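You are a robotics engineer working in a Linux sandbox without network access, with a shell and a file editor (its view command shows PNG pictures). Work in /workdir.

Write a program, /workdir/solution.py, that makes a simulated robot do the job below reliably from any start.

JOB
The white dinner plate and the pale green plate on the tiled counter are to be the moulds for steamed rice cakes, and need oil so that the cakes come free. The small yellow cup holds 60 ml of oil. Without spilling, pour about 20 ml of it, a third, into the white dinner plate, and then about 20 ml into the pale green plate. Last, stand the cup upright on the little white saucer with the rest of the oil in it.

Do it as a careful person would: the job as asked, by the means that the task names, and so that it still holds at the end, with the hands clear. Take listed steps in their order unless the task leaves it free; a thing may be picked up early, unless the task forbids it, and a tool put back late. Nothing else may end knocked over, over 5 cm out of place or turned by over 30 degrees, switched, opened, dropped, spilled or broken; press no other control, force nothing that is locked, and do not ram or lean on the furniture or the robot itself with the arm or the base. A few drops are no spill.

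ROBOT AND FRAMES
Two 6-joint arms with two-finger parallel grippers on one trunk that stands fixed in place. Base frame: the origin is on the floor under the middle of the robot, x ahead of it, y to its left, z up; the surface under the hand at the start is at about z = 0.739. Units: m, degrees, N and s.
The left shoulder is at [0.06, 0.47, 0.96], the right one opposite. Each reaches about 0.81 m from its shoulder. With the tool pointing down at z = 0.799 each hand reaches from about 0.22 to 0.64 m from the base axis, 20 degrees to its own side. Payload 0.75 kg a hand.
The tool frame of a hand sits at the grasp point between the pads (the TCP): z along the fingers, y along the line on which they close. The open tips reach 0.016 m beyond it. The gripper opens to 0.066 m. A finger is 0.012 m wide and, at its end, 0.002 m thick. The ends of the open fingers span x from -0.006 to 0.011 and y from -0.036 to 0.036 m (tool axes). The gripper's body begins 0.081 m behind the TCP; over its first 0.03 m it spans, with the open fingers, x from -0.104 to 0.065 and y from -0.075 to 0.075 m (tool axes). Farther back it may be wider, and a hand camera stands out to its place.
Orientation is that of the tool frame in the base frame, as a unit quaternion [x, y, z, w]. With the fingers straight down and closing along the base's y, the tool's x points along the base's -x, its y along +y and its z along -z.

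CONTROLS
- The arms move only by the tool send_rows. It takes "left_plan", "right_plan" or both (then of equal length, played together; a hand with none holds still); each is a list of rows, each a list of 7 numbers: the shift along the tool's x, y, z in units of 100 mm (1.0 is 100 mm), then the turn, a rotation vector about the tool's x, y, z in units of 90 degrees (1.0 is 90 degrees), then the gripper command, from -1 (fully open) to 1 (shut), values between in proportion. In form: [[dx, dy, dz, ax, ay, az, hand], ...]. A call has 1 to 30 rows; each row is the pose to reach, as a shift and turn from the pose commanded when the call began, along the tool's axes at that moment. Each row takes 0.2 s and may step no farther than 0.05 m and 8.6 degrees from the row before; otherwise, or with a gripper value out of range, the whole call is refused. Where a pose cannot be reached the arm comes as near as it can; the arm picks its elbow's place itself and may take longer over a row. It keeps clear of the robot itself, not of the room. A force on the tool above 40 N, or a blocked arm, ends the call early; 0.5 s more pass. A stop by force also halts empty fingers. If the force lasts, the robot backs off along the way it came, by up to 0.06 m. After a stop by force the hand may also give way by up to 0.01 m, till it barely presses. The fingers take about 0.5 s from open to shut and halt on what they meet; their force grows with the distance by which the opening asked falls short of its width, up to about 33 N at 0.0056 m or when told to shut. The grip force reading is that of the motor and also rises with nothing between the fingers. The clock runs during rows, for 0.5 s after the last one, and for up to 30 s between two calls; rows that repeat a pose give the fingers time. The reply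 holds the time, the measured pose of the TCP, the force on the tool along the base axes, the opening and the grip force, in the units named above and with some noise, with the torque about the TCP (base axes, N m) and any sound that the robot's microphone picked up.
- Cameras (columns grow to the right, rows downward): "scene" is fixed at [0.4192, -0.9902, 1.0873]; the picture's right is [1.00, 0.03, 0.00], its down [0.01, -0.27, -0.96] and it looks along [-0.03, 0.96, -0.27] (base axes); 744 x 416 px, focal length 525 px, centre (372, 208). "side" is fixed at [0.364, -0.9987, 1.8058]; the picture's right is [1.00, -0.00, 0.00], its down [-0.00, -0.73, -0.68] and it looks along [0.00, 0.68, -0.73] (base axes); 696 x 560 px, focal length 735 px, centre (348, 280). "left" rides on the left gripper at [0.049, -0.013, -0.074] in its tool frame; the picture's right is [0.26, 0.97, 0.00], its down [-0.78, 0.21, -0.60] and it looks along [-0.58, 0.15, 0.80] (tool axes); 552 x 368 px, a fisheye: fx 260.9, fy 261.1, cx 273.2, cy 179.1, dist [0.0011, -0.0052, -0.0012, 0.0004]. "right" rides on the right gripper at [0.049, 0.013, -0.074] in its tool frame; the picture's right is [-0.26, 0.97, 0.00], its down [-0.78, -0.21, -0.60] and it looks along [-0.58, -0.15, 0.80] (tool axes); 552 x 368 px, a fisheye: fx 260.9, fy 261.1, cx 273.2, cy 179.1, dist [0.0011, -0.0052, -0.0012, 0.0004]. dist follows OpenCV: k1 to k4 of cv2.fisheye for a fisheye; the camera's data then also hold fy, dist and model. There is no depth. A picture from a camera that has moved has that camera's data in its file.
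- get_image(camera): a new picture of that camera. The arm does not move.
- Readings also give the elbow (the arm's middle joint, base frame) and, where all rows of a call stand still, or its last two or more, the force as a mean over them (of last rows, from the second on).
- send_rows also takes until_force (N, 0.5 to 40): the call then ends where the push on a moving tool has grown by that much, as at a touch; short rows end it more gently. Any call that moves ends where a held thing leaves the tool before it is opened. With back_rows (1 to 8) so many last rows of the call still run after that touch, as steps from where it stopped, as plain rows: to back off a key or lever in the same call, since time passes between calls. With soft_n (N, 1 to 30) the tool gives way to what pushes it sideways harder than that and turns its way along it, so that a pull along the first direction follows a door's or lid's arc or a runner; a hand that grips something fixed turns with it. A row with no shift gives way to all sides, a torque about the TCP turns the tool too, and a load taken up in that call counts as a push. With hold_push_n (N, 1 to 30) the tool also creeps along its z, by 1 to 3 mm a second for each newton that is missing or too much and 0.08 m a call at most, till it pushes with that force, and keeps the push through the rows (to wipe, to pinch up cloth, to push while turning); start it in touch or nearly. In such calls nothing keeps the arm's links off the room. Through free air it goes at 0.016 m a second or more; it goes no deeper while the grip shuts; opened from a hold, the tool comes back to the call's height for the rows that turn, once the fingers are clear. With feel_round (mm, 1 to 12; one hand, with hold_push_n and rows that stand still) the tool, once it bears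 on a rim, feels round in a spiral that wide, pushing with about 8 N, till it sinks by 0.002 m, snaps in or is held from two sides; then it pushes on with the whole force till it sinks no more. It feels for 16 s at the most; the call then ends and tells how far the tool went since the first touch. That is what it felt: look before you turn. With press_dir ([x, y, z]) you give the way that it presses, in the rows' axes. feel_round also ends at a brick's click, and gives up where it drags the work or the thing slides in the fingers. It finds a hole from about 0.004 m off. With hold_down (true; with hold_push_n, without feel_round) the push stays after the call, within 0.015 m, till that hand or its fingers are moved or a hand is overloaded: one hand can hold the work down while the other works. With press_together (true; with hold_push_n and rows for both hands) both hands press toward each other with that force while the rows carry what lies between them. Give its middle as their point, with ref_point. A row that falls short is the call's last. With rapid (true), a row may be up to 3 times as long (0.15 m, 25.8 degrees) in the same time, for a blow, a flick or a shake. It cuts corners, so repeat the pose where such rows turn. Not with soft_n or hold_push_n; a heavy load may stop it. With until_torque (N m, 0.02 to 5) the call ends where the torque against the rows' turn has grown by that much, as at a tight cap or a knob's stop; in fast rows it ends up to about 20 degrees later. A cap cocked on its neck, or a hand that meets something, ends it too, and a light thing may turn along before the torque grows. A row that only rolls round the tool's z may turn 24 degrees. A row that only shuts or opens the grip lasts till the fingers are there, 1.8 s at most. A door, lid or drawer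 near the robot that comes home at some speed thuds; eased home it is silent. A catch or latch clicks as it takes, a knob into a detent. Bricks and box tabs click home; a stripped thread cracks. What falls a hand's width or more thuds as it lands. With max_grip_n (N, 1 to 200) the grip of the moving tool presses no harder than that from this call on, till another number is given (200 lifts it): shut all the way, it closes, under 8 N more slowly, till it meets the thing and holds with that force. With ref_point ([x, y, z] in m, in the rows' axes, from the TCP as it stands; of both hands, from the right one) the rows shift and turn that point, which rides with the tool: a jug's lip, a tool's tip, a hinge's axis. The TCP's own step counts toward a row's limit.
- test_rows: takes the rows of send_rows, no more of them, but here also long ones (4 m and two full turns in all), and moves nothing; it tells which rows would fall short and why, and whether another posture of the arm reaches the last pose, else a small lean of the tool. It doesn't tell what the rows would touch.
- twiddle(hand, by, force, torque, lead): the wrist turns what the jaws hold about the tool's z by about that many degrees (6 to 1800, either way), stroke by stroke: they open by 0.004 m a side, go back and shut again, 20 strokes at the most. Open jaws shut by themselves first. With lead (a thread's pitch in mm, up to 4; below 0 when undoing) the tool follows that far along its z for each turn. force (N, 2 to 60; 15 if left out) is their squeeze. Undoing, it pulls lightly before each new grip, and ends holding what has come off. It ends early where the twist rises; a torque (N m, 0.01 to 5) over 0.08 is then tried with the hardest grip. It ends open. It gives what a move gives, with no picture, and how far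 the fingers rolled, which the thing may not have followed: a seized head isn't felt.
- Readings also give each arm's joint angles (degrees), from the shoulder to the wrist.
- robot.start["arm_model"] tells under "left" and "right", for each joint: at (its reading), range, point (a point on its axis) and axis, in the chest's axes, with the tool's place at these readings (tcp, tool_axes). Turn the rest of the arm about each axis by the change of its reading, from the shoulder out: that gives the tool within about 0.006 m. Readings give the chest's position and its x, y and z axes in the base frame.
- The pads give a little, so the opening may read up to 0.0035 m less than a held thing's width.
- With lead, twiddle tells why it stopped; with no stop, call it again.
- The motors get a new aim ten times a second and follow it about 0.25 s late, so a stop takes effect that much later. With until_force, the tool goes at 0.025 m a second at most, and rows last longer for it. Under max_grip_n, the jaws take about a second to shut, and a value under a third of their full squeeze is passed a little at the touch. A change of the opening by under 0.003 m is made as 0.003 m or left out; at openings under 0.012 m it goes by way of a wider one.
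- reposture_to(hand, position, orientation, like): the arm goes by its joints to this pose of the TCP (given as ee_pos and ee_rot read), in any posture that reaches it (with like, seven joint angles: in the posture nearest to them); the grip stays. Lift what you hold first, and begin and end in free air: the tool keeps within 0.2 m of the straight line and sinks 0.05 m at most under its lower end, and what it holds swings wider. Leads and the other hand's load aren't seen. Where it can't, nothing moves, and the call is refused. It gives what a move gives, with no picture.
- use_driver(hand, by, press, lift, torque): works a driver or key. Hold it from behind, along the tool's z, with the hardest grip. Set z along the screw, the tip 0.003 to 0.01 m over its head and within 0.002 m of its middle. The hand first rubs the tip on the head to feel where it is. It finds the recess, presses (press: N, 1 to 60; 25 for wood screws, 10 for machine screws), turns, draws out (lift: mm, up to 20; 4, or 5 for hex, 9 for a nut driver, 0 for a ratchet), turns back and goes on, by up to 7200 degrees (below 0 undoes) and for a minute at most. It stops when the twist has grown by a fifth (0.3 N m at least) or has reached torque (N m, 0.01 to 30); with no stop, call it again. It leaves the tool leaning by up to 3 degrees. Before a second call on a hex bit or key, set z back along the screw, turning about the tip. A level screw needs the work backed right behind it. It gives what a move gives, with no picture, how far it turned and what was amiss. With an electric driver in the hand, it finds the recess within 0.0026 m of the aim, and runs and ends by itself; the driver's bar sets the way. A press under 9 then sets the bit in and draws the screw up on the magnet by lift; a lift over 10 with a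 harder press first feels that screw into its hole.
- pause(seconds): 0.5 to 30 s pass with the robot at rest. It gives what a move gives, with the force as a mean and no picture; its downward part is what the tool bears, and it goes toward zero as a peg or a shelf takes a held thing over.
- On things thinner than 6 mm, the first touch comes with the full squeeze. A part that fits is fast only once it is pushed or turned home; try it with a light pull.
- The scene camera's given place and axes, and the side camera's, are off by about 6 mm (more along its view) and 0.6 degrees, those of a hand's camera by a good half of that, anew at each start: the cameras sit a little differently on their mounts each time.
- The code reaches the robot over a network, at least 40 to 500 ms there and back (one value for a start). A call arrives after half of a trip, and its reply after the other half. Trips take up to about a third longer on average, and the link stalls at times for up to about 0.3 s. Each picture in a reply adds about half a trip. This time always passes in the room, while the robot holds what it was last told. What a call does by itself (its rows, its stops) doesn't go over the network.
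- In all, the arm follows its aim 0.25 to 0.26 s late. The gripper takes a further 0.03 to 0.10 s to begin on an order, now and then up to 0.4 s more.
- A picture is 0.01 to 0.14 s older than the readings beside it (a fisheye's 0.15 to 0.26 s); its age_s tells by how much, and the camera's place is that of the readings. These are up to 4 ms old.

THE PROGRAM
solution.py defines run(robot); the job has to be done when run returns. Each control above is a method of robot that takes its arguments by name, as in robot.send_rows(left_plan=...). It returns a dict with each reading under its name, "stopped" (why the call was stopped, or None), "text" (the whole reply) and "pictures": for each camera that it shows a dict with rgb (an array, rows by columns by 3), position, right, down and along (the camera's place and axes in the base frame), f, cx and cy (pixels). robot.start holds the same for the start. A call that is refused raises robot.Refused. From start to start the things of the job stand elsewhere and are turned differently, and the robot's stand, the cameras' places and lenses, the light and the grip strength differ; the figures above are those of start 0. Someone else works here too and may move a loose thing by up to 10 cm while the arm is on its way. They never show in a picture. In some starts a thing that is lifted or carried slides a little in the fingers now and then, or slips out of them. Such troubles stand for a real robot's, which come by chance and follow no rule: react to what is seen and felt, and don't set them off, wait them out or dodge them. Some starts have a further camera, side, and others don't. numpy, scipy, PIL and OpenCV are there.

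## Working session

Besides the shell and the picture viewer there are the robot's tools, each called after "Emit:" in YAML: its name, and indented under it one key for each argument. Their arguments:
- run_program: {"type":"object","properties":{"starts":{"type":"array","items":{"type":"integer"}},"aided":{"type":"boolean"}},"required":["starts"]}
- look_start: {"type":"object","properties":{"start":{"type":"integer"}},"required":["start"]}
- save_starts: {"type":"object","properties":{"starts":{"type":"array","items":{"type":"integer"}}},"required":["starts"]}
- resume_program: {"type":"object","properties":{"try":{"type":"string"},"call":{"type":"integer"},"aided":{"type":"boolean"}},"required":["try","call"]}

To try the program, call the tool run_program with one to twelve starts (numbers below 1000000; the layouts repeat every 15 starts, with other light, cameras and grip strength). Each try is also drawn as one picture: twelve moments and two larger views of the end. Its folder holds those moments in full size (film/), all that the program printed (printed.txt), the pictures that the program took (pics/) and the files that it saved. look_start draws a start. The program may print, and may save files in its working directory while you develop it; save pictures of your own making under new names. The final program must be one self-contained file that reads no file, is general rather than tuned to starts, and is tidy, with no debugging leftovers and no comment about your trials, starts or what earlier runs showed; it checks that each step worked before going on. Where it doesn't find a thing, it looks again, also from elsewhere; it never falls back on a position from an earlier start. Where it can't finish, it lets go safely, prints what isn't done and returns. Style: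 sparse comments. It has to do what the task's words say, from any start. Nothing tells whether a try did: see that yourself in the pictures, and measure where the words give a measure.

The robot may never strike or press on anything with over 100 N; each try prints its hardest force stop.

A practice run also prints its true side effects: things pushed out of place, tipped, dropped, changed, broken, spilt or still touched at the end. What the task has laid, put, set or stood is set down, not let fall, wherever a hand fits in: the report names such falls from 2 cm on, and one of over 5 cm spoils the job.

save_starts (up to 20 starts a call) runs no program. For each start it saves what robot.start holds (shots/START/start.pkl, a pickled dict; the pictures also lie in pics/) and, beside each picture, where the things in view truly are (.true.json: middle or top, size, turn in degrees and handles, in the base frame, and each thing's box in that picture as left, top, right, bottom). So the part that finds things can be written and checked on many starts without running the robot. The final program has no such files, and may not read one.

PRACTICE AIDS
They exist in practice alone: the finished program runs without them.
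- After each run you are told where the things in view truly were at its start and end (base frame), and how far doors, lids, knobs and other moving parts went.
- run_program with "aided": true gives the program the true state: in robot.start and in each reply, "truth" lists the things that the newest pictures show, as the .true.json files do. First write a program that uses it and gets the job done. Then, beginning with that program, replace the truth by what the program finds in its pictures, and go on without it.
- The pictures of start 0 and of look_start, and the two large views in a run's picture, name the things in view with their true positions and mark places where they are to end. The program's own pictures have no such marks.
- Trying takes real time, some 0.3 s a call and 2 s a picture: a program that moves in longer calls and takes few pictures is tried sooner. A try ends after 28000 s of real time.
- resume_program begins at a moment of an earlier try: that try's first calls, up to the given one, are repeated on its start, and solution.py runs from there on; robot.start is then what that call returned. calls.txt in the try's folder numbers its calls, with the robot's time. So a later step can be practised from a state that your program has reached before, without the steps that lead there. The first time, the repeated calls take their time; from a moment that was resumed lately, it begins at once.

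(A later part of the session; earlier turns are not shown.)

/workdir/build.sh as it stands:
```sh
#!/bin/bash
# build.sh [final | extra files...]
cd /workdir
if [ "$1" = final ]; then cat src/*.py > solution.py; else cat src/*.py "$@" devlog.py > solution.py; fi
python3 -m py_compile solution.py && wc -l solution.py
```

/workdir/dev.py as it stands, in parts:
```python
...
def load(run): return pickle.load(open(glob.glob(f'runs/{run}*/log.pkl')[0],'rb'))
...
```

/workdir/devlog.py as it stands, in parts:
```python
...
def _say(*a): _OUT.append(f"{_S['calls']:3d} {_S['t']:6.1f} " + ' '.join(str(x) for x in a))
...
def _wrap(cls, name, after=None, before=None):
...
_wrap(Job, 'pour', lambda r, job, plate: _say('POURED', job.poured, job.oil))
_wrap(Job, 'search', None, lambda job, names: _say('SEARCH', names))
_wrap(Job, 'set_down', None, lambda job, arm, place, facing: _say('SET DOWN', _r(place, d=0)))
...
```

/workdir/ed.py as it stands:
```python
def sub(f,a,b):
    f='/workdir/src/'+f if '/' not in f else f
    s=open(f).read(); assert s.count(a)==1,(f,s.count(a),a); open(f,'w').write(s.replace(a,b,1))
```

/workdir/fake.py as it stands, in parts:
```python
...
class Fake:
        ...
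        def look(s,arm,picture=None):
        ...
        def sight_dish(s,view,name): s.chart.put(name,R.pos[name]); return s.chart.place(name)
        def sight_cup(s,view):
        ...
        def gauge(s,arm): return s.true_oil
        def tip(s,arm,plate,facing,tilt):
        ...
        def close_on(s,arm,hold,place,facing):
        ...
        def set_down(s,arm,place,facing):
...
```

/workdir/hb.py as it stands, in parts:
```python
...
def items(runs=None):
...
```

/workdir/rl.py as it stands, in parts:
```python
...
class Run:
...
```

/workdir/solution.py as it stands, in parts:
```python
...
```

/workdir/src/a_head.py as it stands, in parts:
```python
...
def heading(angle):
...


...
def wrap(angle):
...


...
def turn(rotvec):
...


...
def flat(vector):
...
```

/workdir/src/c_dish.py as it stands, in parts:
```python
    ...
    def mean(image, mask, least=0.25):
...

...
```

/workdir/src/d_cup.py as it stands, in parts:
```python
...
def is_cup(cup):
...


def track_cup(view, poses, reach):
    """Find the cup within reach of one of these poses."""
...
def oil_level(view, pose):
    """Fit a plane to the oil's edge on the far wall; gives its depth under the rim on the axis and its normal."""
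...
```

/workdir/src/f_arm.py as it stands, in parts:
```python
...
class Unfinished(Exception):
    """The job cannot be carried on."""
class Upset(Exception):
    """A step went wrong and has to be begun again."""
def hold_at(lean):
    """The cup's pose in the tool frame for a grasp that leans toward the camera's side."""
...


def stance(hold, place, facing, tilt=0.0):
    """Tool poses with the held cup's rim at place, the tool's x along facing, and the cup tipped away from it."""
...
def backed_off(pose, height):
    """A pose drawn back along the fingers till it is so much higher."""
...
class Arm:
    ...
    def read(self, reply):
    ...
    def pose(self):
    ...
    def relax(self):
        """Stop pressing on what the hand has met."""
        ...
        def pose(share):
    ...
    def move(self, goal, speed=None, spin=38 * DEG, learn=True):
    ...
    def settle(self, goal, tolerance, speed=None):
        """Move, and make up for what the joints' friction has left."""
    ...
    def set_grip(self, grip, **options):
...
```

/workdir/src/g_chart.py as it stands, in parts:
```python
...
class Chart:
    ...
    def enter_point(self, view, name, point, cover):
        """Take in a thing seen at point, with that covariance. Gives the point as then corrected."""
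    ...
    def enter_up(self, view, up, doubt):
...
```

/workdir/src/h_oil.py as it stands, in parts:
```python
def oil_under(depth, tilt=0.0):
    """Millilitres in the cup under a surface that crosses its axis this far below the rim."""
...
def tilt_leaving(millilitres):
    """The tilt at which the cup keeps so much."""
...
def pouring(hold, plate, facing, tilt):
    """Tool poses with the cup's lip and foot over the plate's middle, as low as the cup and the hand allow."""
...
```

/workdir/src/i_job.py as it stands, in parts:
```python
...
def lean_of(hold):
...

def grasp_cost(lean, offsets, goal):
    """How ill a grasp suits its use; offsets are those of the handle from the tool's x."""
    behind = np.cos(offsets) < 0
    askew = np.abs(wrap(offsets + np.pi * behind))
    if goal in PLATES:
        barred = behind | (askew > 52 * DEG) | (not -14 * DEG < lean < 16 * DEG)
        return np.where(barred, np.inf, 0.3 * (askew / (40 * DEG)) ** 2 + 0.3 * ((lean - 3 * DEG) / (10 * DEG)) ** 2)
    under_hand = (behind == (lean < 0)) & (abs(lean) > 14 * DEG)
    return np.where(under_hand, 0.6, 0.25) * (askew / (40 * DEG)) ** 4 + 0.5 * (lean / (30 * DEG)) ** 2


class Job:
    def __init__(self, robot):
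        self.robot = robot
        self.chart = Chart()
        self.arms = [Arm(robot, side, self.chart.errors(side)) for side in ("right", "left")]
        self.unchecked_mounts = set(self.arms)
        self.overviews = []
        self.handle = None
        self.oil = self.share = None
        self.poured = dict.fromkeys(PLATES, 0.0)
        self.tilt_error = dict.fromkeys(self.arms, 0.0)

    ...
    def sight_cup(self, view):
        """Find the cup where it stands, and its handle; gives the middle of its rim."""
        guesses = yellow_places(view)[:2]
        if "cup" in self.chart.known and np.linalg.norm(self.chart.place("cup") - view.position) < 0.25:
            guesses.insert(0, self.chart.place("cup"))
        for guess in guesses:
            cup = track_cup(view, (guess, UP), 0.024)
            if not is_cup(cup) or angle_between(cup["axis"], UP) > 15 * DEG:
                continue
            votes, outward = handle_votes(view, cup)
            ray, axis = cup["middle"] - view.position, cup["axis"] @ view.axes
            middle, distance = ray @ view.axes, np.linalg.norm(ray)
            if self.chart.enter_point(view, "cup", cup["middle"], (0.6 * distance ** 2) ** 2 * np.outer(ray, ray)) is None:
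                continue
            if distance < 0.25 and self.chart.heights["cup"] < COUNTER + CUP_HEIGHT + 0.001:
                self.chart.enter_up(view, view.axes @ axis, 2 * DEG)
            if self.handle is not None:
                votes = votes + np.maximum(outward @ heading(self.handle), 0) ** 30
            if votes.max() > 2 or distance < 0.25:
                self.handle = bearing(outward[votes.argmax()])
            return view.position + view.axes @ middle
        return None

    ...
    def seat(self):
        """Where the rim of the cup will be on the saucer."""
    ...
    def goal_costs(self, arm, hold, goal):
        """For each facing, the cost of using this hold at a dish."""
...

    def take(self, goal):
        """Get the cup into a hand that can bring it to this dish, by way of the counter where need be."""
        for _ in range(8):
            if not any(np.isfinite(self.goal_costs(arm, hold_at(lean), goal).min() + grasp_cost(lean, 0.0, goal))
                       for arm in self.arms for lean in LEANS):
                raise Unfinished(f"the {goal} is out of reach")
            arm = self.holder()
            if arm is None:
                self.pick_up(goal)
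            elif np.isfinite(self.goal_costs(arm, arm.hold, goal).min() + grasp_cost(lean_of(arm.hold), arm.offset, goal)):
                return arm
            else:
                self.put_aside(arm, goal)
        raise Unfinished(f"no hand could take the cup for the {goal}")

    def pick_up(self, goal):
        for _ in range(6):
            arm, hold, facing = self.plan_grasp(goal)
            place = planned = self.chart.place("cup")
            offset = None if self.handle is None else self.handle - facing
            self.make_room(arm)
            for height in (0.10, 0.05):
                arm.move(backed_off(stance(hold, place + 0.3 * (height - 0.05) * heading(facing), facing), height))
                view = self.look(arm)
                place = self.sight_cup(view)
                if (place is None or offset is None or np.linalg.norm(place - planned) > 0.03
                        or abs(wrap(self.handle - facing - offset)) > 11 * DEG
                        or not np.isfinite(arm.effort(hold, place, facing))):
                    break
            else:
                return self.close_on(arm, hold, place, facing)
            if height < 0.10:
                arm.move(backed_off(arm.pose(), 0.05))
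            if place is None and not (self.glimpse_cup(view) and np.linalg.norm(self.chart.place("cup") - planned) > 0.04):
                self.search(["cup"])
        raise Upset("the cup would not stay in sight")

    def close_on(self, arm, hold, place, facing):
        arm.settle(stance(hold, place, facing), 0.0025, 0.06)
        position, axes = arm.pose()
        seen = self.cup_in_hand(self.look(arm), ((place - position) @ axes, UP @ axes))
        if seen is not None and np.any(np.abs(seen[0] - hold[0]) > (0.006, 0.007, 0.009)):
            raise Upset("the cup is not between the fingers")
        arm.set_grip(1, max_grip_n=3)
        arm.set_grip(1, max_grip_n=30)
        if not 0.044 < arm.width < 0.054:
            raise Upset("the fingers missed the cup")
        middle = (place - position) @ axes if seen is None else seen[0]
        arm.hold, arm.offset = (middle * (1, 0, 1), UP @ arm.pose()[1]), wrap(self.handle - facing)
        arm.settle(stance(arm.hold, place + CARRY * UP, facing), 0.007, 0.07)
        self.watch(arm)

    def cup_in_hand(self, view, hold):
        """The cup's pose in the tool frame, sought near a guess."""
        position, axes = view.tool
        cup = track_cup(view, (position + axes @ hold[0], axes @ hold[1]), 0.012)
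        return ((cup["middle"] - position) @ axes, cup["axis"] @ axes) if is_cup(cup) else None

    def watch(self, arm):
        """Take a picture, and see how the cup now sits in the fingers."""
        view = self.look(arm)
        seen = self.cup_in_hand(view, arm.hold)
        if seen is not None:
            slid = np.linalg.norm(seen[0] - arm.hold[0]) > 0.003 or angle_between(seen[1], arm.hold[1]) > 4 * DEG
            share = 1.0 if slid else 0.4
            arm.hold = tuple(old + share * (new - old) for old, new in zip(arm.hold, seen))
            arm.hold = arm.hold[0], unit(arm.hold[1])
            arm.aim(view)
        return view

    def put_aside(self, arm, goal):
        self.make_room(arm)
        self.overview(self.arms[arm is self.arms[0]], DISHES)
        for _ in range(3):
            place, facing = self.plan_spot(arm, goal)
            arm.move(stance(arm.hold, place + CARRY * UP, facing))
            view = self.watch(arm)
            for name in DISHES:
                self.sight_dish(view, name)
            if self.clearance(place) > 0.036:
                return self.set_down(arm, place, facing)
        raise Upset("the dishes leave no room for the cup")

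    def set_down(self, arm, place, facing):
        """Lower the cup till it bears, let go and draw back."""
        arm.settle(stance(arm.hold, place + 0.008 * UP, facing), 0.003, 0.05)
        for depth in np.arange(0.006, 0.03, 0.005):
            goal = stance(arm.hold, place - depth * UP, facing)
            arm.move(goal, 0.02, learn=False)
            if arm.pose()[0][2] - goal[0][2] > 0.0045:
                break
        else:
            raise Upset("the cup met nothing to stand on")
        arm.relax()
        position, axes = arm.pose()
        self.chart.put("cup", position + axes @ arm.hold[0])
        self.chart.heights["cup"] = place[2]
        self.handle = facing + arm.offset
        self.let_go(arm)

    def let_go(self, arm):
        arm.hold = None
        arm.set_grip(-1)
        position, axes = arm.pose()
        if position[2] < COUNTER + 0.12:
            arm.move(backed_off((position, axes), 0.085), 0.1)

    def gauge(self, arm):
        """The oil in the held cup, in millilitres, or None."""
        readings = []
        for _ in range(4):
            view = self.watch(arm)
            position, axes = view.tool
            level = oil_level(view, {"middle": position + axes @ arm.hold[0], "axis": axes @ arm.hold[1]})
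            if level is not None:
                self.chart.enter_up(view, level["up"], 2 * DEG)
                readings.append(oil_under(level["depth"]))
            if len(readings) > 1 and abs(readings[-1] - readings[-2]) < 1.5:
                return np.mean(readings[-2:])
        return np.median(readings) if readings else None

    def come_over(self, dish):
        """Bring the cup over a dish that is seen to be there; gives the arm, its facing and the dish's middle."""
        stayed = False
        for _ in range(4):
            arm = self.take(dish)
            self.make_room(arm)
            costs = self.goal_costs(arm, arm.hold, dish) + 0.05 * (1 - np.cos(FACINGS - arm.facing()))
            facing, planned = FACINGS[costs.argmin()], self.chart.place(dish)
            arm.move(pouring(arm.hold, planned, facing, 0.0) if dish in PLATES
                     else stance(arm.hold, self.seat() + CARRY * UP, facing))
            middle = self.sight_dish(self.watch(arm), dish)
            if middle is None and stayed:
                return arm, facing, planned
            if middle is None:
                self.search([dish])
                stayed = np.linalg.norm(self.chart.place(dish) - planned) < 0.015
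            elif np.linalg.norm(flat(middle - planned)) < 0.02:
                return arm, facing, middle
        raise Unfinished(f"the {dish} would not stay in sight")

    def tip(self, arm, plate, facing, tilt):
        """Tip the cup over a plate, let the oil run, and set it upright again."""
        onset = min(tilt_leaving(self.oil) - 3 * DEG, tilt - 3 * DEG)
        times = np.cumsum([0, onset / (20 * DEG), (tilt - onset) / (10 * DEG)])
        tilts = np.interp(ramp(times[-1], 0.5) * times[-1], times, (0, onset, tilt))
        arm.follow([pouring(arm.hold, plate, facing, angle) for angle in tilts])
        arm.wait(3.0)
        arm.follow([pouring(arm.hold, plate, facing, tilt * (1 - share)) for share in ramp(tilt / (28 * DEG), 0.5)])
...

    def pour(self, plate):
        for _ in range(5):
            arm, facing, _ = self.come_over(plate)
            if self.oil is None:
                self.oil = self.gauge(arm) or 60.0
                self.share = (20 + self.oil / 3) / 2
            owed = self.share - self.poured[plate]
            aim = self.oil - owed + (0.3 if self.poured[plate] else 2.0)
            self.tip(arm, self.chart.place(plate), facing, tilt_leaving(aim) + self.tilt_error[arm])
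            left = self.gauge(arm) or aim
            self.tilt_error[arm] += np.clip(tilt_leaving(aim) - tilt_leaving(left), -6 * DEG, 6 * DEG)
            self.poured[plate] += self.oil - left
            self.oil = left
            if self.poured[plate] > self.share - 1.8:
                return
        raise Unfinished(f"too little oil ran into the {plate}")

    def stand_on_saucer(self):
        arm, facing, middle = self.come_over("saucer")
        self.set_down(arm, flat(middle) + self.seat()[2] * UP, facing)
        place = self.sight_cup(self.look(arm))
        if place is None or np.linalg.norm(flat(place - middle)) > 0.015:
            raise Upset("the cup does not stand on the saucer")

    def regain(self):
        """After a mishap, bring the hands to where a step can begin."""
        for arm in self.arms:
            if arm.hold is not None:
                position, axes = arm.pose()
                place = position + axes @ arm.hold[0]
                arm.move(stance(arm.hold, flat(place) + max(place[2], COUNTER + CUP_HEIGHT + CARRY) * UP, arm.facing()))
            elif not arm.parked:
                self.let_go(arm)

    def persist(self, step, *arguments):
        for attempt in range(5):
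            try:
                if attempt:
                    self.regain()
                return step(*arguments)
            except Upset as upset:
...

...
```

```bash
cd /workdir && cat > e1.py <<'EOF'
from ed import sub
f='i_job.py'
sub(f,'''def grasp_cost(lean, offsets, goal):''','''def slipped(hold, angle, slide):
    """A hold after the cup has slid out and pivoted between the pads."""
    pivot = turn((0, angle, 0))
    return PINCH + pivot @ (hold[0] - slide * hold[1] - PINCH), pivot @ hold[1]


def grasp_cost(lean, offsets, goal):''')
sub(f,'''        self.oil = self.share = None
''','''        self.oil = self.share = self.last_tip = None
''')
sub(f,'''            cup = track_cup(view, (guess, UP), 0.024)
''','''            cup = track_cup(view, [(guess, UP)], 0.024)
''')
sub(f,'''            if self.chart.enter_point(view, "cup", cup["middle"], (0.6 * distance ** 2) ** 2 * np.outer(ray, ray)) is None:
''','''            if self.chart.enter_point(view, "cup", cup["middle"], cup["cover"]) is None:
''')
sub(f,'''            elif np.isfinite(self.goal_costs(arm, arm.hold, goal).min() + grasp_cost(lean_of(arm.hold), arm.offset, goal)):
                return arm
''','''            elif self.hold_serves(arm, goal):
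                return arm
''')
sub(f,'''    def take(self, goal):
''','''    def hold_serves(self, arm, goal):
        shallow = goal in PLATES and (arm.hold[0] - PINCH) @ arm.hold[1] < GRASP_DEPTH - 0.012
        cost = self.goal_costs(arm, arm.hold, goal).min() + grasp_cost(lean_of(arm.hold), arm.offset, goal)
        return np.isfinite(cost) and not shallow

    def take(self, goal):
''')
sub(f,'''        raise Upset("the cup would not stay in sight")
''','''        raise Unfinished("the cup is not to be seen standing upright")
''')
s=open('src/'+f).read()
a=s.index('    def close_on(self'); b=s.index('    def put_aside(self')
s=s[:a]+'''    def close_on(self, arm, hold, place, facing):
        for tolerance in (0.003, 0.004, 0.006):
            arm.settle(stance(hold, place, facing), 0.0025, 0.06)
            position, axes = arm.pose()
            seen = self.cup_in_hand(self.look(arm), ((place - position) @ axes, UP @ axes))
            if seen is None or np.linalg.norm(seen[0] - hold[0]) > 0.015:
                raise Upset("the cup is not between the fingers")
            place = position + axes @ seen[0]
            if np.abs(seen[0] - hold[0]).max() < tolerance:
                break
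        else:
            raise Upset("the fingers could not be set round the cup")
        arm.set_grip(1, max_grip_n=3)
        arm.set_grip(1, max_grip_n=30)
        if not 0.044 < arm.width < 0.054:
            raise Upset("the fingers missed the cup")
        position, axes = arm.pose()
        arm.hold, arm.offset = ((place - position) @ axes * (1, 0, 1), UP @ axes), wrap(self.handle - facing)
        self.chart.heights["cup"] = COUNTER + CUP_HEIGHT
        arm.settle(stance(arm.hold, place + CARRY * UP, facing), 0.007, 0.07)
        self.watch(arm)

    def cup_in_hand(self, view, hold):
        """The cup's pose in the tool frame, sought near a guess and then wherever it may have slipped."""
        position, axes = view.tool
        for angles, slides in (((0, -6, 6), (0,)), (range(-24, 25, 8), (0, 0.012, 0.024))):
            holds = [slipped(hold, angle * DEG, slide) for slide in slides for angle in angles]
            cup = track_cup(view, [(position + axes @ middle, axes @ axis) for middle, axis in holds], 0.012)
            if is_cup(cup):
                return (cup["middle"] - position) @ axes, cup["axis"] @ axes
        return None

    def watch(self, arm):
        """Take a picture, and see how the cup now sits in the fingers."""
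        view = self.look(arm)
        arm.hold = self.cup_in_hand(view, arm.hold) or arm.hold
        arm.aim(view)
        return view

'''+s[b:]
a=s.index('    def set_down(self'); b=s.index('    def let_go(self')
s=s[:a]+'''    def set_down(self, arm, place, facing):
        """Lower the cup till it sinks no more, let go and draw back."""
        heights = []
        for rise in np.arange(0.014, -0.03, -0.004):
            goal = stance(arm.hold, place + rise * UP, facing)
            arm.move(goal, 0.015 if heights else 0.04, learn=False)
            heights.append(arm.pose()[0][2])
            if len(heights) > 2 and heights[-3] - heights[-1] < 0.003 and heights[-1] - goal[0][2] > 0.004:
                break
        else:
            raise Upset("the cup met nothing to stand on")
        arm.relax()
        position, axes = arm.pose()
        self.chart.put("cup", position + axes @ arm.hold[0])
        self.chart.heights["cup"] = place[2]
        self.handle = facing + arm.offset
        arm.set_grip(1, max_grip_n=2)
        self.let_go(arm)

'''+s[b:]
a=s.index('    def gauge(self'); b=s.index('    def come_over(self')
s=s[:a]+'''    def gauge(self, arm):
        """The oil in the held cup, in millilitres, or None."""
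        readings = []
        for _ in range(4):
            view = self.watch(arm)
            level = oil_level(view, view.held)
            if level is not None and oil_under(level["depth"]) < (self.oil or np.inf) + 3:
                self.chart.enter_up(view, level["up"], 2 * DEG)
                readings.append(oil_under(level["depth"]))
            if len(readings) > 1 and abs(readings[-1] - readings[-2]) < 1.5:
                return np.mean(readings[-2:])
        return np.median(readings) if readings else None

    def take_stock(self, arm):
        """Gauge the oil; what has gone in the last tip is in that plate, and shows how true the tilt was."""
        left = self.gauge(arm)
        if self.last_tip:
            tipper, plate, aim = self.last_tip
            left = left or aim
            self.tilt_error[tipper] += np.clip(tilt_leaving(aim) - tilt_leaving(left), -4 * DEG, 4 * DEG)
            self.poured[plate] += self.oil - left
        self.oil, self.last_tip = left or self.oil or 60.0, None
        self.share = self.share or (20 + self.oil / 3) / 2

'''+s[b:]
a=s.index('    def pour(self'); b=s.index('    def persist(self')
s=s[:a]+'''    def pour(self, plate):
        for _ in range(6):
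            self.take_stock(self.take(plate))
            owed = self.share - self.poured[plate]
            if owed < 1.8:
                return
            aim = self.oil - owed + (0.3 if self.poured[plate] else 1.0)
            if aim < 5:
                raise Unfinished("too little oil is left in the cup")
            arm, facing, _ = self.come_over(plate)
            self.last_tip = arm, plate, aim
            self.tip(arm, self.chart.place(plate), facing, tilt_leaving(aim) + self.tilt_error[arm])
        raise Unfinished(f"too little oil ran into the {plate}")

    def stand_on_saucer(self):
        arm, facing, middle = self.come_over("saucer")
        # The handle reaches over the saucer's rim, so the cup stands a little off the middle.
        self.set_down(arm, flat(middle) + self.seat()[2] * UP - 0.008 * heading(facing + arm.offset), facing)
        for _ in range(3):
            view = self.look(arm)
            place = self.sight_cup(view)
            self.sight_dish(view, "saucer")
            if place is not None and np.linalg.norm(flat(place - self.chart.place("saucer"))) < 0.028:
                return
            arm.move(backed_off(arm.pose(), 0.02))
        raise Upset("the cup does not stand on the saucer")

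    def regain(self):
        """After a mishap, bring the hands to where a step can begin."""
        for arm in self.arms:
            position, axes = arm.pose()
            if arm.hold is not None:
                place = position + axes @ arm.hold[0]
                arm.move(stance(arm.hold, flat(place) + max(place[2], COUNTER + CUP_HEIGHT + CARRY) * UP, arm.facing()))
                self.watch(arm)
            elif not arm.parked:
                if arm.grip > 0:
                    self.chart.put("cup", position)
                    self.handle = None
                self.let_go(arm)

'''+s[b:]
open('src/'+f,'w').write(s)
sub(f,'''        onset = min(tilt_leaving(self.oil) - 3 * DEG, tilt - 3 * DEG)
''','''        arm.move(pouring(arm.hold, plate, facing, 0.0))
        onset = min(tilt_leaving(self.oil), tilt) - 3 * DEG
''')
EOF
python3 e1.py && cat dev.py | head -40 && ./build.sh && python3 fake.py | cut -c1-250
```

```text
import glob,pickle,json,time
for f in sorted(glob.glob('src/[a-z]_*.py')): exec(compile(open(f).read(),f,'exec'))
from truth import things,start
from mont import mont
TN={'dinner plate':'dinner plate','green plate':'cake plate','saucer':'dipping saucer'}
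def load(run): return pickle.load(open(glob.glob(f'runs/{run}*/log.pkl')[0],'rb'))
def bgr(v): return np.clip(v.rgb,0,255).astype(np.uint8)[:,:,::-1].copy()
def dots(im,uv,col,sc=1,off=(0,0)):
    for p in uv:
        p=(np.asarray(p)-off+0.5)*sc-0.5
        if np.all(np.abs(p)<5000): cv2.circle(im,(int(p[0]*16),int(p[1]*16)),10,col,-1,cv2.LINE_AA,4)
np.set_printoptions(precision=3,suppress=True,linewidth=170)
1405 solution.py
0 grasp(r l4 o0 c0.0) pour(r f-40 c0.0) set(0.375,0.000 c0.0) grasp(l l0 o0 c0.0) pour(l f10 c0.0) set(0.390,0.030 c0.0) grasp(r l24 o-180 c0.0) set(0.601,-0.131 c0.0) | rows 570 calls 69 bend 35 jump 14 cpu 1.5  
1 grasp(r l4 o0 c0.0) pour(r f-70 c0.0) set(0.375,0.000 c0.0) grasp(l l0 o0 c0.0) pour(l f20 c0.0) set(0.390,0.060 c0.0) grasp(l l24 o-180 c0.0) set(0.501,0.007 c0.0) | rows 538 calls 67 bend 37 jump 12 cpu 1.5  
2 grasp(l l0 o0 c0.0) set(0.375,0.030 c0.0) grasp(r l8 o0 c0.1) pour(r f-60 c0.0) set(0.375,0.030 c0.1) grasp(l l4 o0 c0.0) pour(l f20 c0.0) set(0.390,0.045 c0.0) grasp(l l40 o-180 c0.0) set(0.606,0.056 c0.1) | rows 649 calls 86 bend 21 jump 13 cpu 1
3 grasp(r l-6 o-20 c0.1) pour(r f-30 c0.0) set(0.375,0.015 c0.0) grasp(l l0 o0 c0.0) pour(l f20 c0.0) set(0.390,0.030 c0.0) grasp(r l24 o-180 c0.0) set(0.614,-0.144 c0.0) | rows 517 calls 67 bend 33 jump 13 cpu 1.5  
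4 grasp(l l0 o0 c0.0) set(0.375,0.000 c0.1) grasp(r l4 o0 c0.0) pour(r f-80 c0.0) set(0.375,0.000 c0.0) grasp(l l0 o0 c0.0) pour(l f20 c0.0) set(0.390,0.030 c0.0) grasp(l l24 o-180 c0.0) set(0.509,0.016 c0.0) | rows 642 calls 85 bend 35 jump 12 cpu 2
5 grasp(r l-12 o30 c0.3) pour(r f0 c0.0) set(0.390,0.015 c0.0) grasp(l l4 o0 c0.0) pour(l f50 c0.0) set(0.390,0.030 c0.0) grasp(l l16 o0 c0.0) set(0.527,0.060 c0.1) | rows 513 calls 67 bend 30 jump 14 cpu 1.6  
6 grasp(l l16 o10 c0.1) set(0.420,-0.030 c0.0) grasp(r l4 o-10 c0.1) pour(r f-60 c0.0) set(0.420,-0.015 c0.2) grasp(l l12 o10 c0.1) pour(l f90 c0.0) set(0.465,0.060 c0.0) grasp(l l40 o0 c0.0) set(0.673,0.115 c0.6) | rows 608 calls 84 bend 23 jump 12 
7 grasp(r l0 o-30 c0.0) pour(r f-20 c0.0) set(0.375,0.000 c0.0) grasp(l l0 o-10 c0.0) pour(l f20 c0.0) set(0.390,0.030 c0.0) grasp(r l32 o-180 c0.0) set(0.532,-0.005 c0.0) | rows 546 calls 68 bend 32 jump 13 cpu 1.7  
8 grasp(r l4 o0 c0.0) pour(r f-20 c0.0) set(0.375,-0.030 c0.0) grasp(l l8 o0 c0.1) pour(l f60 c0.0) set(0.375,-0.030 c0.1) grasp(r l36 o-180 c0.0) set(0.574,-0.021 c0.0) | rows 546 calls 69 bend 27 jump 13 cpu 1.1  
9 grasp(r l-12 o0 c0.8) pour(r f0 c0.0) set(0.390,0.030 c0.0) grasp(l l4 o0 c0.0) pour(l f30 c0.0) set(0.390,0.030 c0.0) grasp(l l20 o-180 c0.0) set(0.580,0.140 c0.0) | rows 515 calls 66 bend 30 jump 14 cpu 1.7  
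10 grasp(r l-12 o-40 c0.3) pour(r f-10 c0.0) set(0.375,0.030 c0.0) grasp(l l4 o-10 c0.0) pour(l f20 c0.0) set(0.390,0.045 c0.0) grasp(l l24 o-180 c0.0) set(0.580,0.095 c0.0) | rows 508 calls 66 bend 35 jump 12 cpu 1.4  
11 grasp(r l12 o10 c0.2) pour(r f-80 c0.0) set(0.390,0.030 c0.0) grasp(l l4 o0 c0.0) pour(l f20 c0.0) set(0.390,0.030 c0.0) grasp(r l20 o-180 c0.0) set(0.605,-0.158 c0.0) | rows 531 calls 68 bend 38 jump 12 cpu 1.4  
12 grasp(r l12 o-10 c0.6) pour(r f-80 c0.0) set(0.390,0.030 c0.0) grasp(l l4 o0 c0.0) pour(l f10 c0.0) set(0.390,0.045 c0.0) grasp(r l32 o-180 c0.0) set(0.567,-0.047 c0.0) | rows 530 calls 68 bend 31 jump 13 cpu 1.2  
13 grasp(r l-6 o-30 c0.2) pour(r f-10 c0.0) set(0.375,0.015 c0.0) grasp(l l0 o0 c0.0) pour(l f10 c0.0) set(0.390,0.030 c0.0) grasp(l l28 o-180 c0.0) set(0.574,0.082 c0.0) | rows 500 calls 66 bend 36 jump 12 cpu 1.1  
14 grasp(l l0 o0 c0.0) set(0.375,0.000 c0.1) grasp(r l0 o0 c0.0) pour(r f-20 c0.0) set(0.375,0.000 c0.0) grasp(l l4 o0 c0.0) pour(l f80 c0.0) set(0.390,0.030 c0.0) grasp(l l20 o0 c0.0) set(0.546,0.049 c0.3) | rows 620 calls 85 bend 38 jump 10 cpu 1.8
```

```bash
cd /workdir && cat rl.py && ls runs/009_start6 runs/009_start6/pics | head -50 | tr '\n' ' '
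```

```text
from dev import *
from PIL import Image
class Run:
    def __init__(s,name):
        s.dir=(glob.glob(f'runs/{name}') or glob.glob(f'runs/{name}*'))[0]; s.log=pickle.load(open(s.dir+'/log.pkl','rb'))
        s.start=int(s.dir.split('start')[1])
        s.files=sorted(f for f in glob.glob(s.dir+'/pics/*.png') if not f.split('/')[-1].startswith('000_'))
        s.looks=[e for e in s.log if e['kind']=='look']
        s.K={h:Linkage(start(0)['arm_model'][h],np.array([0,0,.96])) for h in('left','right')}
    def entry(s,n,side=None): return next(e for e in s.looks if e['n']==n and side in(None,e['side']))
    def picture(s,e):
        f=f"{s.dir}/pics/000_{e['side']}.png" if e['n']==0 else s.files[e['n']-1]
        p=json.load(open(f[:-4]+'.json')); p['rgb']=np.array(Image.open(f).convert('RGB')); return p
    def view(s,e,errors=None):
        if not isinstance(e,dict): e=s.entry(e)
        a=Arm.__new__(Arm); a.side=e['side']; a.errors=(e['errors'] if errors is None else errors).copy(); a.linkage=s.K[a.side]; a.mount=e['mount']; a.gain=e['gain']; a.hold=e['hold']
        v=a.look(s.picture(e)); v.e=e; v.n=e['n']; return v
def true_place(e,name):
    t=e['truth'].get({**TN,'cup':'small cup'}[name])
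    return None if t is None else np.array(t['centre'])+.0275*UP-.019*heading(t['yaw']*DEG) if name=='cup' else np.array([*t['centre'][:2],COUNTER+DISHES[name][1]])
if __name__=='__main__':
    import sys
    r=Run(sys.argv[1]); idx=eval(sys.argv[2]); cols=int(sys.argv[3]); sc=float(sys.argv[4])
    E=[e for n in idx for e in r.looks if e['n']==n]
    ims=[np.ascontiguousarray(r.picture(e)['rgb'][:,:,::-1]) for e in E]
    if len(sys.argv)>5: c=eval(sys.argv[5]); ims=[i[c[1]:c[3],c[0]:c[2]] for i in ims]
    mont(ims,cols,'v/m.png',sc,[f"{e['n']} {e['side']}" for e in E])
runs/009_start6: calls.txt film film.png pics printed.txt solution.py  runs/009_start6/pics: 017_left.json 017_left.png 021_left.json 021_left.png 023_left.json 023_left.png 026_left.json 026_left.png 
```

```bash
cd /workdir && cat >> e2.py <<'EOF'
from ed import sub
sub('./devlog.py',"_wrap(Job, 'search',","_wrap(Job, 'take_stock', lambda r, job, arm: _say('STOCK', f'oil {job.oil:.1f}', {k: round(float(v), 1) for k, v in job.poured.items()}))\n_wrap(Job, 'search',")
EOF
python3 e2.py; cat > t40.py <<'EOF'
from rl import *
r=Run('008_start6'); e=[e for e in r.looks if e['side']=='left'][-1]
for n in (21,23,26):
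    f=f'runs/009_start6/pics/{n:03d}_left.png'
    p=json.load(open(f[:-4]+'.json')); p['rgb']=np.array(Image.open(f).convert('RGB'))
    a=Arm.__new__(Arm); a.side='left'; a.errors=e['errors'].copy(); a.linkage=r.K['left']; a.mount=e['mount']; a.gain=e['gain']; a.hold=None
    v=a.look(p); t=time.time()
    h=Job.cup_in_hand(None,v,hold_at(16*DEG))
    print(n,h and (h[0]*1e3,lean_of(h)/DEG,(h[0]-PINCH)@h[1]),time.time()-t)
EOF
python3 t40.py
```

```text
21 (array([  5.793,  -0.434, -20.254]), np.float64(16.00033465740378), np.float64(0.028587477097869816)) 0.14136338233947754
23 (array([  6.611,  -0.432, -20.433]), np.float64(14.235107943568192), np.float64(0.02885626812025738)) 0.13591718673706055
26 (array([21.594, -0.627, -2.683]), np.float64(-0.6492150045699786), np.float64(0.012890935108074977)) 0.5910229682922363
```

```bash
cd /workdir && ./build.sh
```

```text
1406 solution.py
```

Emit:
run_program:
  starts: [15,17,18,19,20,22,23,24]
  aided: true

```text
start 15: the program ran to its end; ended at 307 s after 139 calls; force stops 0; side effects: none; picture: runs/013_start15/film.png
truly, at the start (base frame, m): small cup middle [0.337, -0.14, 0.767], turned 101.0 degrees; dinner plate middle [0.422, -0.357, 0.749], turned 127.0 degrees; cake plate middle [0.422, 0.204, 0.75], turned -81.0 degrees; dipping saucer middle [0.608, -0.127, 0.75], turned -36.0 degrees; plastic colander middle [0.666, 0.17, 0.774], turned -90.0 degrees; steel dipper middle [0.752, -0.188, 1.262], turned 0.0 degrees; bag of garlic middle [0.689, 0.272, 1.16], turned -90.0 degrees; hand towel middle [0.762, -0.281, 1.187], its own corners [[0.739, -0.235, 1.139], [0.756, -0.346, 1.051], [0.766, -0.278, 1.367], [0.781, -0.236, 1.13]], 19% lying open
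truly, at the end (base frame, m): small cup middle [0.618, -0.118, 0.776], turned 39.0 degrees; dinner plate middle [0.422, -0.357, 0.749], turned 127.0 degrees; cake plate middle [0.422, 0.204, 0.75], turned -81.0 degrees; dipping saucer middle [0.612, -0.125, 0.75], turned -37.0 degrees; rice bowl middle [0.562, 0.425, 0.765], turned -60.0 degrees; bag of garlic middle [0.689, 0.272, 1.16], turned -90.0 degrees; infrared hob dial middle [0.41, 0.649, 0.769], turned to 0.0 degrees (shut 0.0, open 180.0); glass pot lid middle [0.695, 0.478, 0.843], turned -90.0 degrees; seasoning tub middle [0.62, 0.395, 1.331], turned -90.0 degrees; dish rag middle [0.692, -0.372, 0.763], its own corners [[0.717, -0.283, 0.742], [0.711, -0.419, 0.742], [0.731, -0.432, 0.844], [0.581, -0.3, 0.743]], 43% lying open; small steel pot middle [0.695, 0.478, 0.78], turned -55.0 degrees; plastic colander middle [0.666, 0.17, 0.774], turned -90.0 degrees; hand towel middle [0.762, -0.281, 1.187], its own corners [[0.739, -0.235, 1.139], [0.756, -0.346, 1.051], [0.766, -0.278, 1.367], [0.781, -0.236, 1.13]], 19% lying open; kitchen tap spout middle [0.686, -0.66, 0.976], turned to 0.0 degrees (shut -45.0, open 25.0); steel dipper middle [0.752, -0.188, 1.262], turned 0.0 degrees
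truly, parts that move: kitchen tap spout turns from -45 (shut) to 25 (open) degrees: 0 at the start, 0 to 0 on the way, 0 at the end; infrared hob dial turns from 0 (shut) to 180 (open) degrees: 0 at the start, 0 to 0 on the way, 0 at the end; kitchen tap lever turns from 0 (shut) to 50 (open) degrees: 0 at the start, 0 to 0 on the way, 0 at the end
poured {'dinner plate': 23.8, 'green plate': 19.1} left 17.5 t 306.5 real 1518 []

start 17: the program ran to its end; ended at 239 s after 137 calls; force stops 0; side effects: none; picture: runs/013_start17/film.png
truly, at the start (base frame, m): small cup middle [0.353, 0.077, 0.767], turned 161.0 degrees; dinner plate middle [0.409, -0.139, 0.749], turned -173.0 degrees; cake plate middle [0.393, 0.28, 0.75], turned -117.0 degrees; dipping saucer middle [0.613, 0.052, 0.75], turned 10.0 degrees; bag of garlic middle [0.689, 0.422, 1.16], turned -90.0 degrees; plastic colander middle [0.666, 0.32, 0.774], turned -90.0 degrees; hand towel middle [0.766, 0.235, 1.158], its own corners [[0.751, 0.3, 1.059], [0.764, 0.168, 1.107], [0.775, 0.178, 1.069], [0.785, 0.296, 1.107]], 17% lying open; dish rag middle [0.692, -0.221, 0.763], its own corners [[0.717, -0.133, 0.742], [0.711, -0.269, 0.742], [0.732, -0.281, 0.844], [0.581, -0.15, 0.743]], 43% lying open; steel dipper middle [0.752, -0.038, 1.262], turned 0.0 degrees
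truly, at the end (base frame, m): small cup middle [0.622, 0.046, 0.775], turned -39.0 degrees; dinner plate middle [0.409, -0.139, 0.749], turned -173.0 degrees; cake plate middle [0.393, 0.28, 0.75], turned -117.0 degrees; dipping saucer middle [0.615, 0.052, 0.75], turned 5.0 degrees; bag of garlic middle [0.689, 0.422, 1.16], turned -90.0 degrees; kitchen tap spout middle [0.686, -0.51, 0.976], turned to 0.0 degrees (shut -45.0, open 25.0); plastic colander middle [0.666, 0.32, 0.774], turned -90.0 degrees; rice bowl middle [0.562, 0.575, 0.765], turned -60.0 degrees; kitchen tap lever middle [0.679, -0.477, 0.788], turned to 0.0 degrees (shut 0.0, open 50.0); round serving tray middle [0.77, -0.427, 0.99], turned -90.0 degrees; hand towel middle [0.766, 0.235, 1.158], its own corners [[0.751, 0.3, 1.059], [0.764, 0.168, 1.107], [0.775, 0.178, 1.069], [0.785, 0.296, 1.107]], 17% lying open; dish rag middle [0.692, -0.221, 0.763], its own corners [[0.717, -0.133, 0.742], [0.711, -0.269, 0.742], [0.732, -0.281, 0.844], [0.581, -0.15, 0.743]], 43% lying open
truly, parts that move: kitchen tap spout turns from -45 (shut) to 25 (open) degrees: 0 at the start, 0 to 0 on the way, 0 at the end; kitchen tap lever turns from 0 (shut) to 50 (open) degrees: 0 at the start, 0 to 0 on the way, 0 at the end
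poured {'dinner plate': 18.4, 'green plate': 18.9} left 22.8 t 238.6 real 1118 []

start 18: the program ran to its end; ended at 236 s after 147 calls; force stops 0; side effects: none; picture: runs/013_start18/film.png
truly, at the start (base frame, m): small cup middle [0.398, 0.016, 0.767], turned -11.0 degrees; dinner plate middle [0.448, -0.342, 0.749], turned 66.0 degrees; cake plate middle [0.451, 0.213, 0.75], turned 9.0 degrees; dipping saucer middle [0.621, -0.14, 0.75], turned -78.0 degrees; dish rag middle [0.692, -0.372, 0.763], its own corners [[0.717, -0.283, 0.742], [0.711, -0.419, 0.742], [0.731, -0.432, 0.844], [0.581, -0.3, 0.743]], 43% lying open; steel dipper middle [0.752, -0.188, 1.262], turned 0.0 degrees; hand towel middle [0.762, -0.281, 1.187], its own corners [[0.739, -0.235, 1.139], [0.756, -0.346, 1.051], [0.766, -0.278, 1.367], [0.781, -0.236, 1.13]], 19% lying open; plastic colander middle [0.666, 0.17, 0.774], turned -90.0 degrees; bag of garlic middle [0.689, 0.272, 1.16], turned -90.0 degrees; round serving tray middle [0.77, -0.577, 0.99], turned -90.0 degrees; kitchen tap spout middle [0.686, -0.66, 0.976], turned to 0.0 degrees (shut -45.0, open 25.0)
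truly, at the end (base frame, m): small cup middle [0.632, -0.135, 0.776], turned 28.0 degrees; dinner plate middle [0.448, -0.342, 0.749], turned 66.0 degrees; cake plate middle [0.451, 0.213, 0.75], turned 9.0 degrees; dipping saucer middle [0.624, -0.138, 0.75], turned -79.0 degrees; rice bowl middle [0.562, 0.425, 0.765], turned -60.0 degrees; bag of garlic middle [0.689, 0.272, 1.16], turned -90.0 degrees; infrared hob dial middle [0.41, 0.649, 0.769], turned to 0.0 degrees (shut 0.0, open 180.0); seasoning tub middle [0.62, 0.395, 1.331], turned -90.0 degrees; glass pot lid middle [0.695, 0.478, 0.843], turned -90.0 degrees; dish rag middle [0.692, -0.372, 0.763], its own corners [[0.717, -0.283, 0.742], [0.711, -0.419, 0.742], [0.731, -0.432, 0.844], [0.581, -0.3, 0.743]], 43% lying open; small steel pot middle [0.695, 0.478, 0.78], turned -55.0 degrees; plastic colander middle [0.666, 0.17, 0.774], turned -90.0 degrees; hand towel middle [0.762, -0.281, 1.187], its own corners [[0.739, -0.235, 1.139], [0.756, -0.346, 1.051], [0.766, -0.278, 1.367], [0.781, -0.236, 1.13]], 19% lying open; kitchen tap spout middle [0.686, -0.66, 0.976], turned to 0.0 degrees (shut -45.0, open 25.0); steel dipper middle [0.752, -0.188, 1.262], turned 0.0 degrees
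truly, parts that move: kitchen tap spout turns from -45 (shut) to 25 (open) degrees: 0 at the start, 0 to 0 on the way, 0 at the end; infrared hob dial turns from 0 (shut) to 180 (open) degrees: 0 at the start, 0 to 0 on the way, 0 at the end; kitchen tap lever turns from 0 (shut) to 50 (open) degrees: 0 at the start, 0 to 0 on the way, 0 at the end
poured {'dinner plate': 19.4, 'green plate': 20.2} left 20.0 t 235.7 real 1237 []

start 19: the program ran to its end; ended at 284 s after 130 calls; force stops 0; side effects: none; picture: runs/013_start19/film.png
truly, at the start (base frame, m): small cup middle [0.368, 0.082, 0.767], turned 162.0 degrees; dinner plate middle [0.408, -0.206, 0.749], turned -171.0 degrees; cake plate middle [0.418, 0.266, 0.75], turned 27.0 degrees; dipping saucer middle [0.515, 0.011, 0.75], turned 16.0 degrees; steel dipper middle [0.752, -0.088, 1.262], turned 0.0 degrees
truly, at the end (base frame, m): small cup middle [0.524, 0.002, 0.776], turned -37.0 degrees; dinner plate middle [0.408, -0.206, 0.749], turned -171.0 degrees; cake plate middle [0.418, 0.266, 0.75], turned 27.0 degrees; dipping saucer middle [0.518, 0.008, 0.75], turned 16.0 degrees; bag of garlic middle [0.689, 0.372, 1.16], turned -90.0 degrees; rice bowl middle [0.562, 0.525, 0.765], turned -60.0 degrees; kitchen tap spout middle [0.686, -0.56, 0.976], turned to 0.0 degrees (shut -45.0, open 25.0); plastic colander middle [0.666, 0.27, 0.774], turned -90.0 degrees; seasoning tub middle [0.62, 0.495, 1.331], turned -90.0 degrees; round serving tray middle [0.77, -0.477, 0.99], turned -90.0 degrees; kitchen tap lever middle [0.679, -0.527, 0.788], turned to 0.0 degrees (shut 0.0, open 50.0); dish rag middle [0.692, -0.272, 0.763], its own corners [[0.717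, -0.183, 0.742], [0.711, -0.319, 0.742], [0.731, -0.332, 0.844], [0.581, -0.2, 0.743]], 43% lying open; glass pot lid middle [0.695, 0.578, 0.843], turned -90.0 degrees; hand towel middle [0.766, 0.185, 1.158], its own corners [[0.751, 0.249, 1.059], [0.764, 0.117, 1.107], [0.775, 0.128, 1.069], [0.785, 0.245, 1.107]], 17% lying open; tub lid middle [0.62, 0.495, 1.371], turned -90.0 degrees
truly, parts that move: kitchen tap spout turns from -45 (shut) to 25 (open) degrees: 0 at the start, 0 to 0 on the way, 0 at the end; kitchen tap lever turns from 0 (shut) to 50 (open) degrees: 0 at the start, 0 to 0 on the way, 0 at the end
poured {'dinner plate': 18.5, 'green plate': 19.1} left 22.7 t 283.4 real 1337 []

start 20: the program ran to its end; ended at 342 s after 179 calls; force stops 0; side effects: none; picture: runs/013_start20/film.png
truly, at the start (base frame, m): small cup middle [0.365, 0.067, 0.767], turned 130.0 degrees; dinner plate middle [0.399, -0.181, 0.749], turned -173.0 degrees; cake plate middle [0.403, 0.278, 0.75], turned -52.0 degrees; dipping saucer middle [0.522, 0.066, 0.75], turned -72.0 degrees
truly, at the end (base frame, m): small cup middle [0.518, 0.072, 0.777], turned 131.0 degrees; dinner plate middle [0.399, -0.181, 0.749], turned -173.0 degrees; cake plate middle [0.403, 0.278, 0.75], turned -52.0 degrees; dipping saucer middle [0.523, 0.065, 0.75], turned -73.0 degrees; bag of garlic middle [0.689, 0.422, 1.16], turned -90.0 degrees; kitchen tap spout middle [0.686, -0.51, 0.976], turned to 0.0 degrees (shut -45.0, open 25.0); plastic colander middle [0.666, 0.32, 0.774], turned -90.0 degrees; rice bowl middle [0.562, 0.575, 0.765], turned -60.0 degrees; kitchen tap lever middle [0.679, -0.477, 0.788], turned to 0.0 degrees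 (shut 0.0, open 50.0); round serving tray middle [0.77, -0.427, 0.99], turned -90.0 degrees; hand towel middle [0.766, 0.235, 1.158], its own corners [[0.751, 0.3, 1.059], [0.764, 0.168, 1.107], [0.775, 0.178, 1.069], [0.785, 0.296, 1.107]], 17% lying open; dish rag middle [0.692, -0.221, 0.763], its own corners [[0.717, -0.133, 0.742], [0.711, -0.269, 0.742], [0.732, -0.281, 0.844], [0.581, -0.15, 0.743]], 43% lying open
truly, parts that move: kitchen tap spout turns from -45 (shut) to 25 (open) degrees: 0 at the start, 0 to 0 on the way, 0 at the end; kitchen tap lever turns from 0 (shut) to 50 (open) degrees: 0 at the start, 0 to 0 on the way, 0 at the end
poured {'dinner plate': 21.2, 'green plate': 23.9} left 17.3 t 341.5 real 1677 []

start 22: the program ran to its end; ended at 183 s after 106 calls; force stops 0; side effects: none; picture: runs/013_start22/film.png
truly, at the start (base frame, m): small cup middle [0.418, -0.025, 0.767], turned 64.0 degrees; dinner plate middle [0.436, -0.226, 0.749], turned 153.0 degrees; cake plate middle [0.435, 0.277, 0.75], turned -160.0 degrees; dipping saucer middle [0.538, 0.0, 0.75], turned -36.0 degrees; bag of garlic middle [0.689, 0.372, 1.16], turned -90.0 degrees
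truly, at the end (base frame, m): small cup middle [0.548, 0.008, 0.776], turned 44.0 degrees; dinner plate middle [0.436, -0.226, 0.749], turned 153.0 degrees; cake plate middle [0.435, 0.277, 0.75], turned -160.0 degrees; dipping saucer middle [0.541, 0.003, 0.75], turned -35.0 degrees; bag of garlic middle [0.689, 0.372, 1.16], turned -90.0 degrees; rice bowl middle [0.562, 0.525, 0.765], turned -60.0 degrees; kitchen tap spout middle [0.686, -0.56, 0.976], turned to 0.0 degrees (shut -45.0, open 25.0); plastic colander middle [0.666, 0.27, 0.774], turned -90.0 degrees; kitchen tap lever middle [0.679, -0.527, 0.788], turned to 0.0 degrees (shut 0.0, open 50.0); round serving tray middle [0.77, -0.477, 0.99], turned -90.0 degrees; dish rag middle [0.692, -0.272, 0.763], its own corners [[0.717, -0.183, 0.742], [0.711, -0.319, 0.742], [0.731, -0.332, 0.844], [0.581, -0.2, 0.743]], 43% lying open; glass pot lid middle [0.695, 0.578, 0.843], turned -90.0 degrees
truly, parts that move: kitchen tap spout turns from -45 (shut) to 25 (open) degrees: 0 at the start, 0 to 0 on the way, 0 at the end; kitchen tap lever turns from 0 (shut) to 50 (open) degrees: 0 at the start, 0 to 0 on the way, 0 at the end
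poured {'dinner plate': 19.2, 'green plate': 19.9} left 22.7 t 183.2 real 1004 []

start 23: the program ran to its end; ended at 175 s after 87 calls; force stops 0; side effects: yellow cup tipped; spilled 39 ml or g; something was spilt; picture: runs/013_start23/film.png
truly, at the start (base frame, m): small cup middle [0.409, -0.042, 0.767], turned 118.0 degrees; dinner plate middle [0.423, -0.271, 0.749], turned 59.0 degrees; cake plate middle [0.367, 0.127, 0.75], turned 83.0 degrees; dipping saucer middle [0.58, -0.016, 0.75], turned -153.0 degrees; plastic colander middle [0.666, 0.27, 0.774], turned -90.0 degrees
truly, at the end (base frame, m): small cup middle [0.388, 0.002, 0.757], turned 155.0 degrees; dinner plate middle [0.423, -0.271, 0.749], turned 59.0 degrees; cake plate middle [0.367, 0.127, 0.75], turned 83.0 degrees; dipping saucer middle [0.58, -0.016, 0.75], turned -153.0 degrees; rice bowl middle [0.562, 0.525, 0.765], turned -60.0 degrees; kitchen tap spout middle [0.686, -0.56, 0.976], turned to 0.0 degrees (shut -45.0, open 25.0); plastic colander middle [0.666, 0.27, 0.774], turned -90.0 degrees; kitchen tap lever middle [0.679, -0.527, 0.788], turned to 0.0 degrees (shut 0.0, open 50.0); round serving tray middle [0.77, -0.477, 0.99], turned -90.0 degrees; dish rag middle [0.692, -0.271, 0.763], its own corners [[0.717, -0.183, 0.742], [0.711, -0.319, 0.742], [0.732, -0.331, 0.844], [0.581, -0.2, 0.743]], 43% lying open; glass pot lid middle [0.695, 0.578, 0.843], turned -90.0 degrees; hand towel middle [0.766, 0.185, 1.158], its own corners [[0.751, 0.25, 1.059], [0.764, 0.118, 1.107], [0.775, 0.128, 1.069], [0.785, 0.246, 1.107]], 17% lying open
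truly, parts that move: kitchen tap spout turns from -45 (shut) to 25 (open) degrees: 0 at the start, 0 to 0 on the way, 0 at the end; kitchen tap lever turns from 0 (shut) to 50 (open) degrees: 0 at the start, 0 to 0 on the way, 0 at the end
Not done: oil in the green plate, the cup on the saucer. Reason: the cup is not to be seen standing upright.
poured {'dinner plate': 19.5, 'green plate': 0.0} left 40.9 t 174.9 real 1038 ["!! send_rows {'stopped': 'stopped in row 7 (left hand): the held thing left the", "EXC follow Upset('the cup slipped out of the fingers')", "SEARCH ['cup']", "SEARCH ['cup']", "SEARCH ['cup']"]

start 24: the program ran to its end; ended at 210 s after 109 calls; force stops 0; side effects: none; picture: runs/013_start24/film.png
truly, at the start (base frame, m): small cup middle [0.399, 0.074, 0.767], turned 34.0 degrees; dinner plate middle [0.44, -0.159, 0.749], turned 37.0 degrees; cake plate middle [0.368, 0.36, 0.75], turned -82.0 degrees; dipping saucer middle [0.588, 0.137, 0.75], turned 83.0 degrees; bag of garlic middle [0.689, 0.422, 1.16], turned -90.0 degrees; plastic colander middle [0.666, 0.32, 0.774], turned -90.0 degrees; hand towel middle [0.766, 0.235, 1.158], its own corners [[0.751, 0.3, 1.059], [0.764, 0.168, 1.107], [0.775, 0.178, 1.069], [0.785, 0.296, 1.107]], 17% lying open; rice bowl middle [0.562, 0.575, 0.765], turned -60.0 degrees
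truly, at the end (base frame, m): small cup middle [0.603, 0.131, 0.777], turned -28.0 degrees; dinner plate middle [0.44, -0.159, 0.749], turned 37.0 degrees; cake plate middle [0.368, 0.36, 0.75], turned -82.0 degrees; dipping saucer middle [0.59, 0.136, 0.75], turned 82.0 degrees; bag of garlic middle [0.689, 0.422, 1.16], turned -90.0 degrees; kitchen tap spout middle [0.686, -0.51, 0.976], turned to 0.0 degrees (shut -45.0, open 25.0); plastic colander middle [0.666, 0.32, 0.774], turned -90.0 degrees; rice bowl middle [0.562, 0.575, 0.765], turned -60.0 degrees; kitchen tap lever middle [0.679, -0.477, 0.788], turned to 0.0 degrees (shut 0.0, open 50.0); round serving tray middle [0.77, -0.427, 0.99], turned -90.0 degrees; hand towel middle [0.766, 0.235, 1.158], its own corners [[0.751, 0.3, 1.059], [0.764, 0.168, 1.107], [0.775, 0.178, 1.069], [0.785, 0.296, 1.107]], 17% lying open; dish rag middle [0.692, -0.221, 0.763], its own corners [[0.717, -0.133, 0.742], [0.711, -0.269, 0.742], [0.732, -0.281, 0.844], [0.581, -0.15, 0.743]], 43% lying open
truly, parts that move: kitchen tap spout turns from -45 (shut) to 25 (open) degrees: 0 at the start, 0 to 0 on the way, 0 at the end; kitchen tap lever turns from 0 (shut) to 50 (open) degrees: 0 at the start, 0 to 0 on the way, 0 at the end; infrared hob dial turns from 0 (shut) to 180 (open) degrees: 0 at the start, 0 to 0 on the way, 0 at the end
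poured {'dinner plate': 19.9, 'green plate': 18.4} left 23.2 t 209.8 real 1022 []
```

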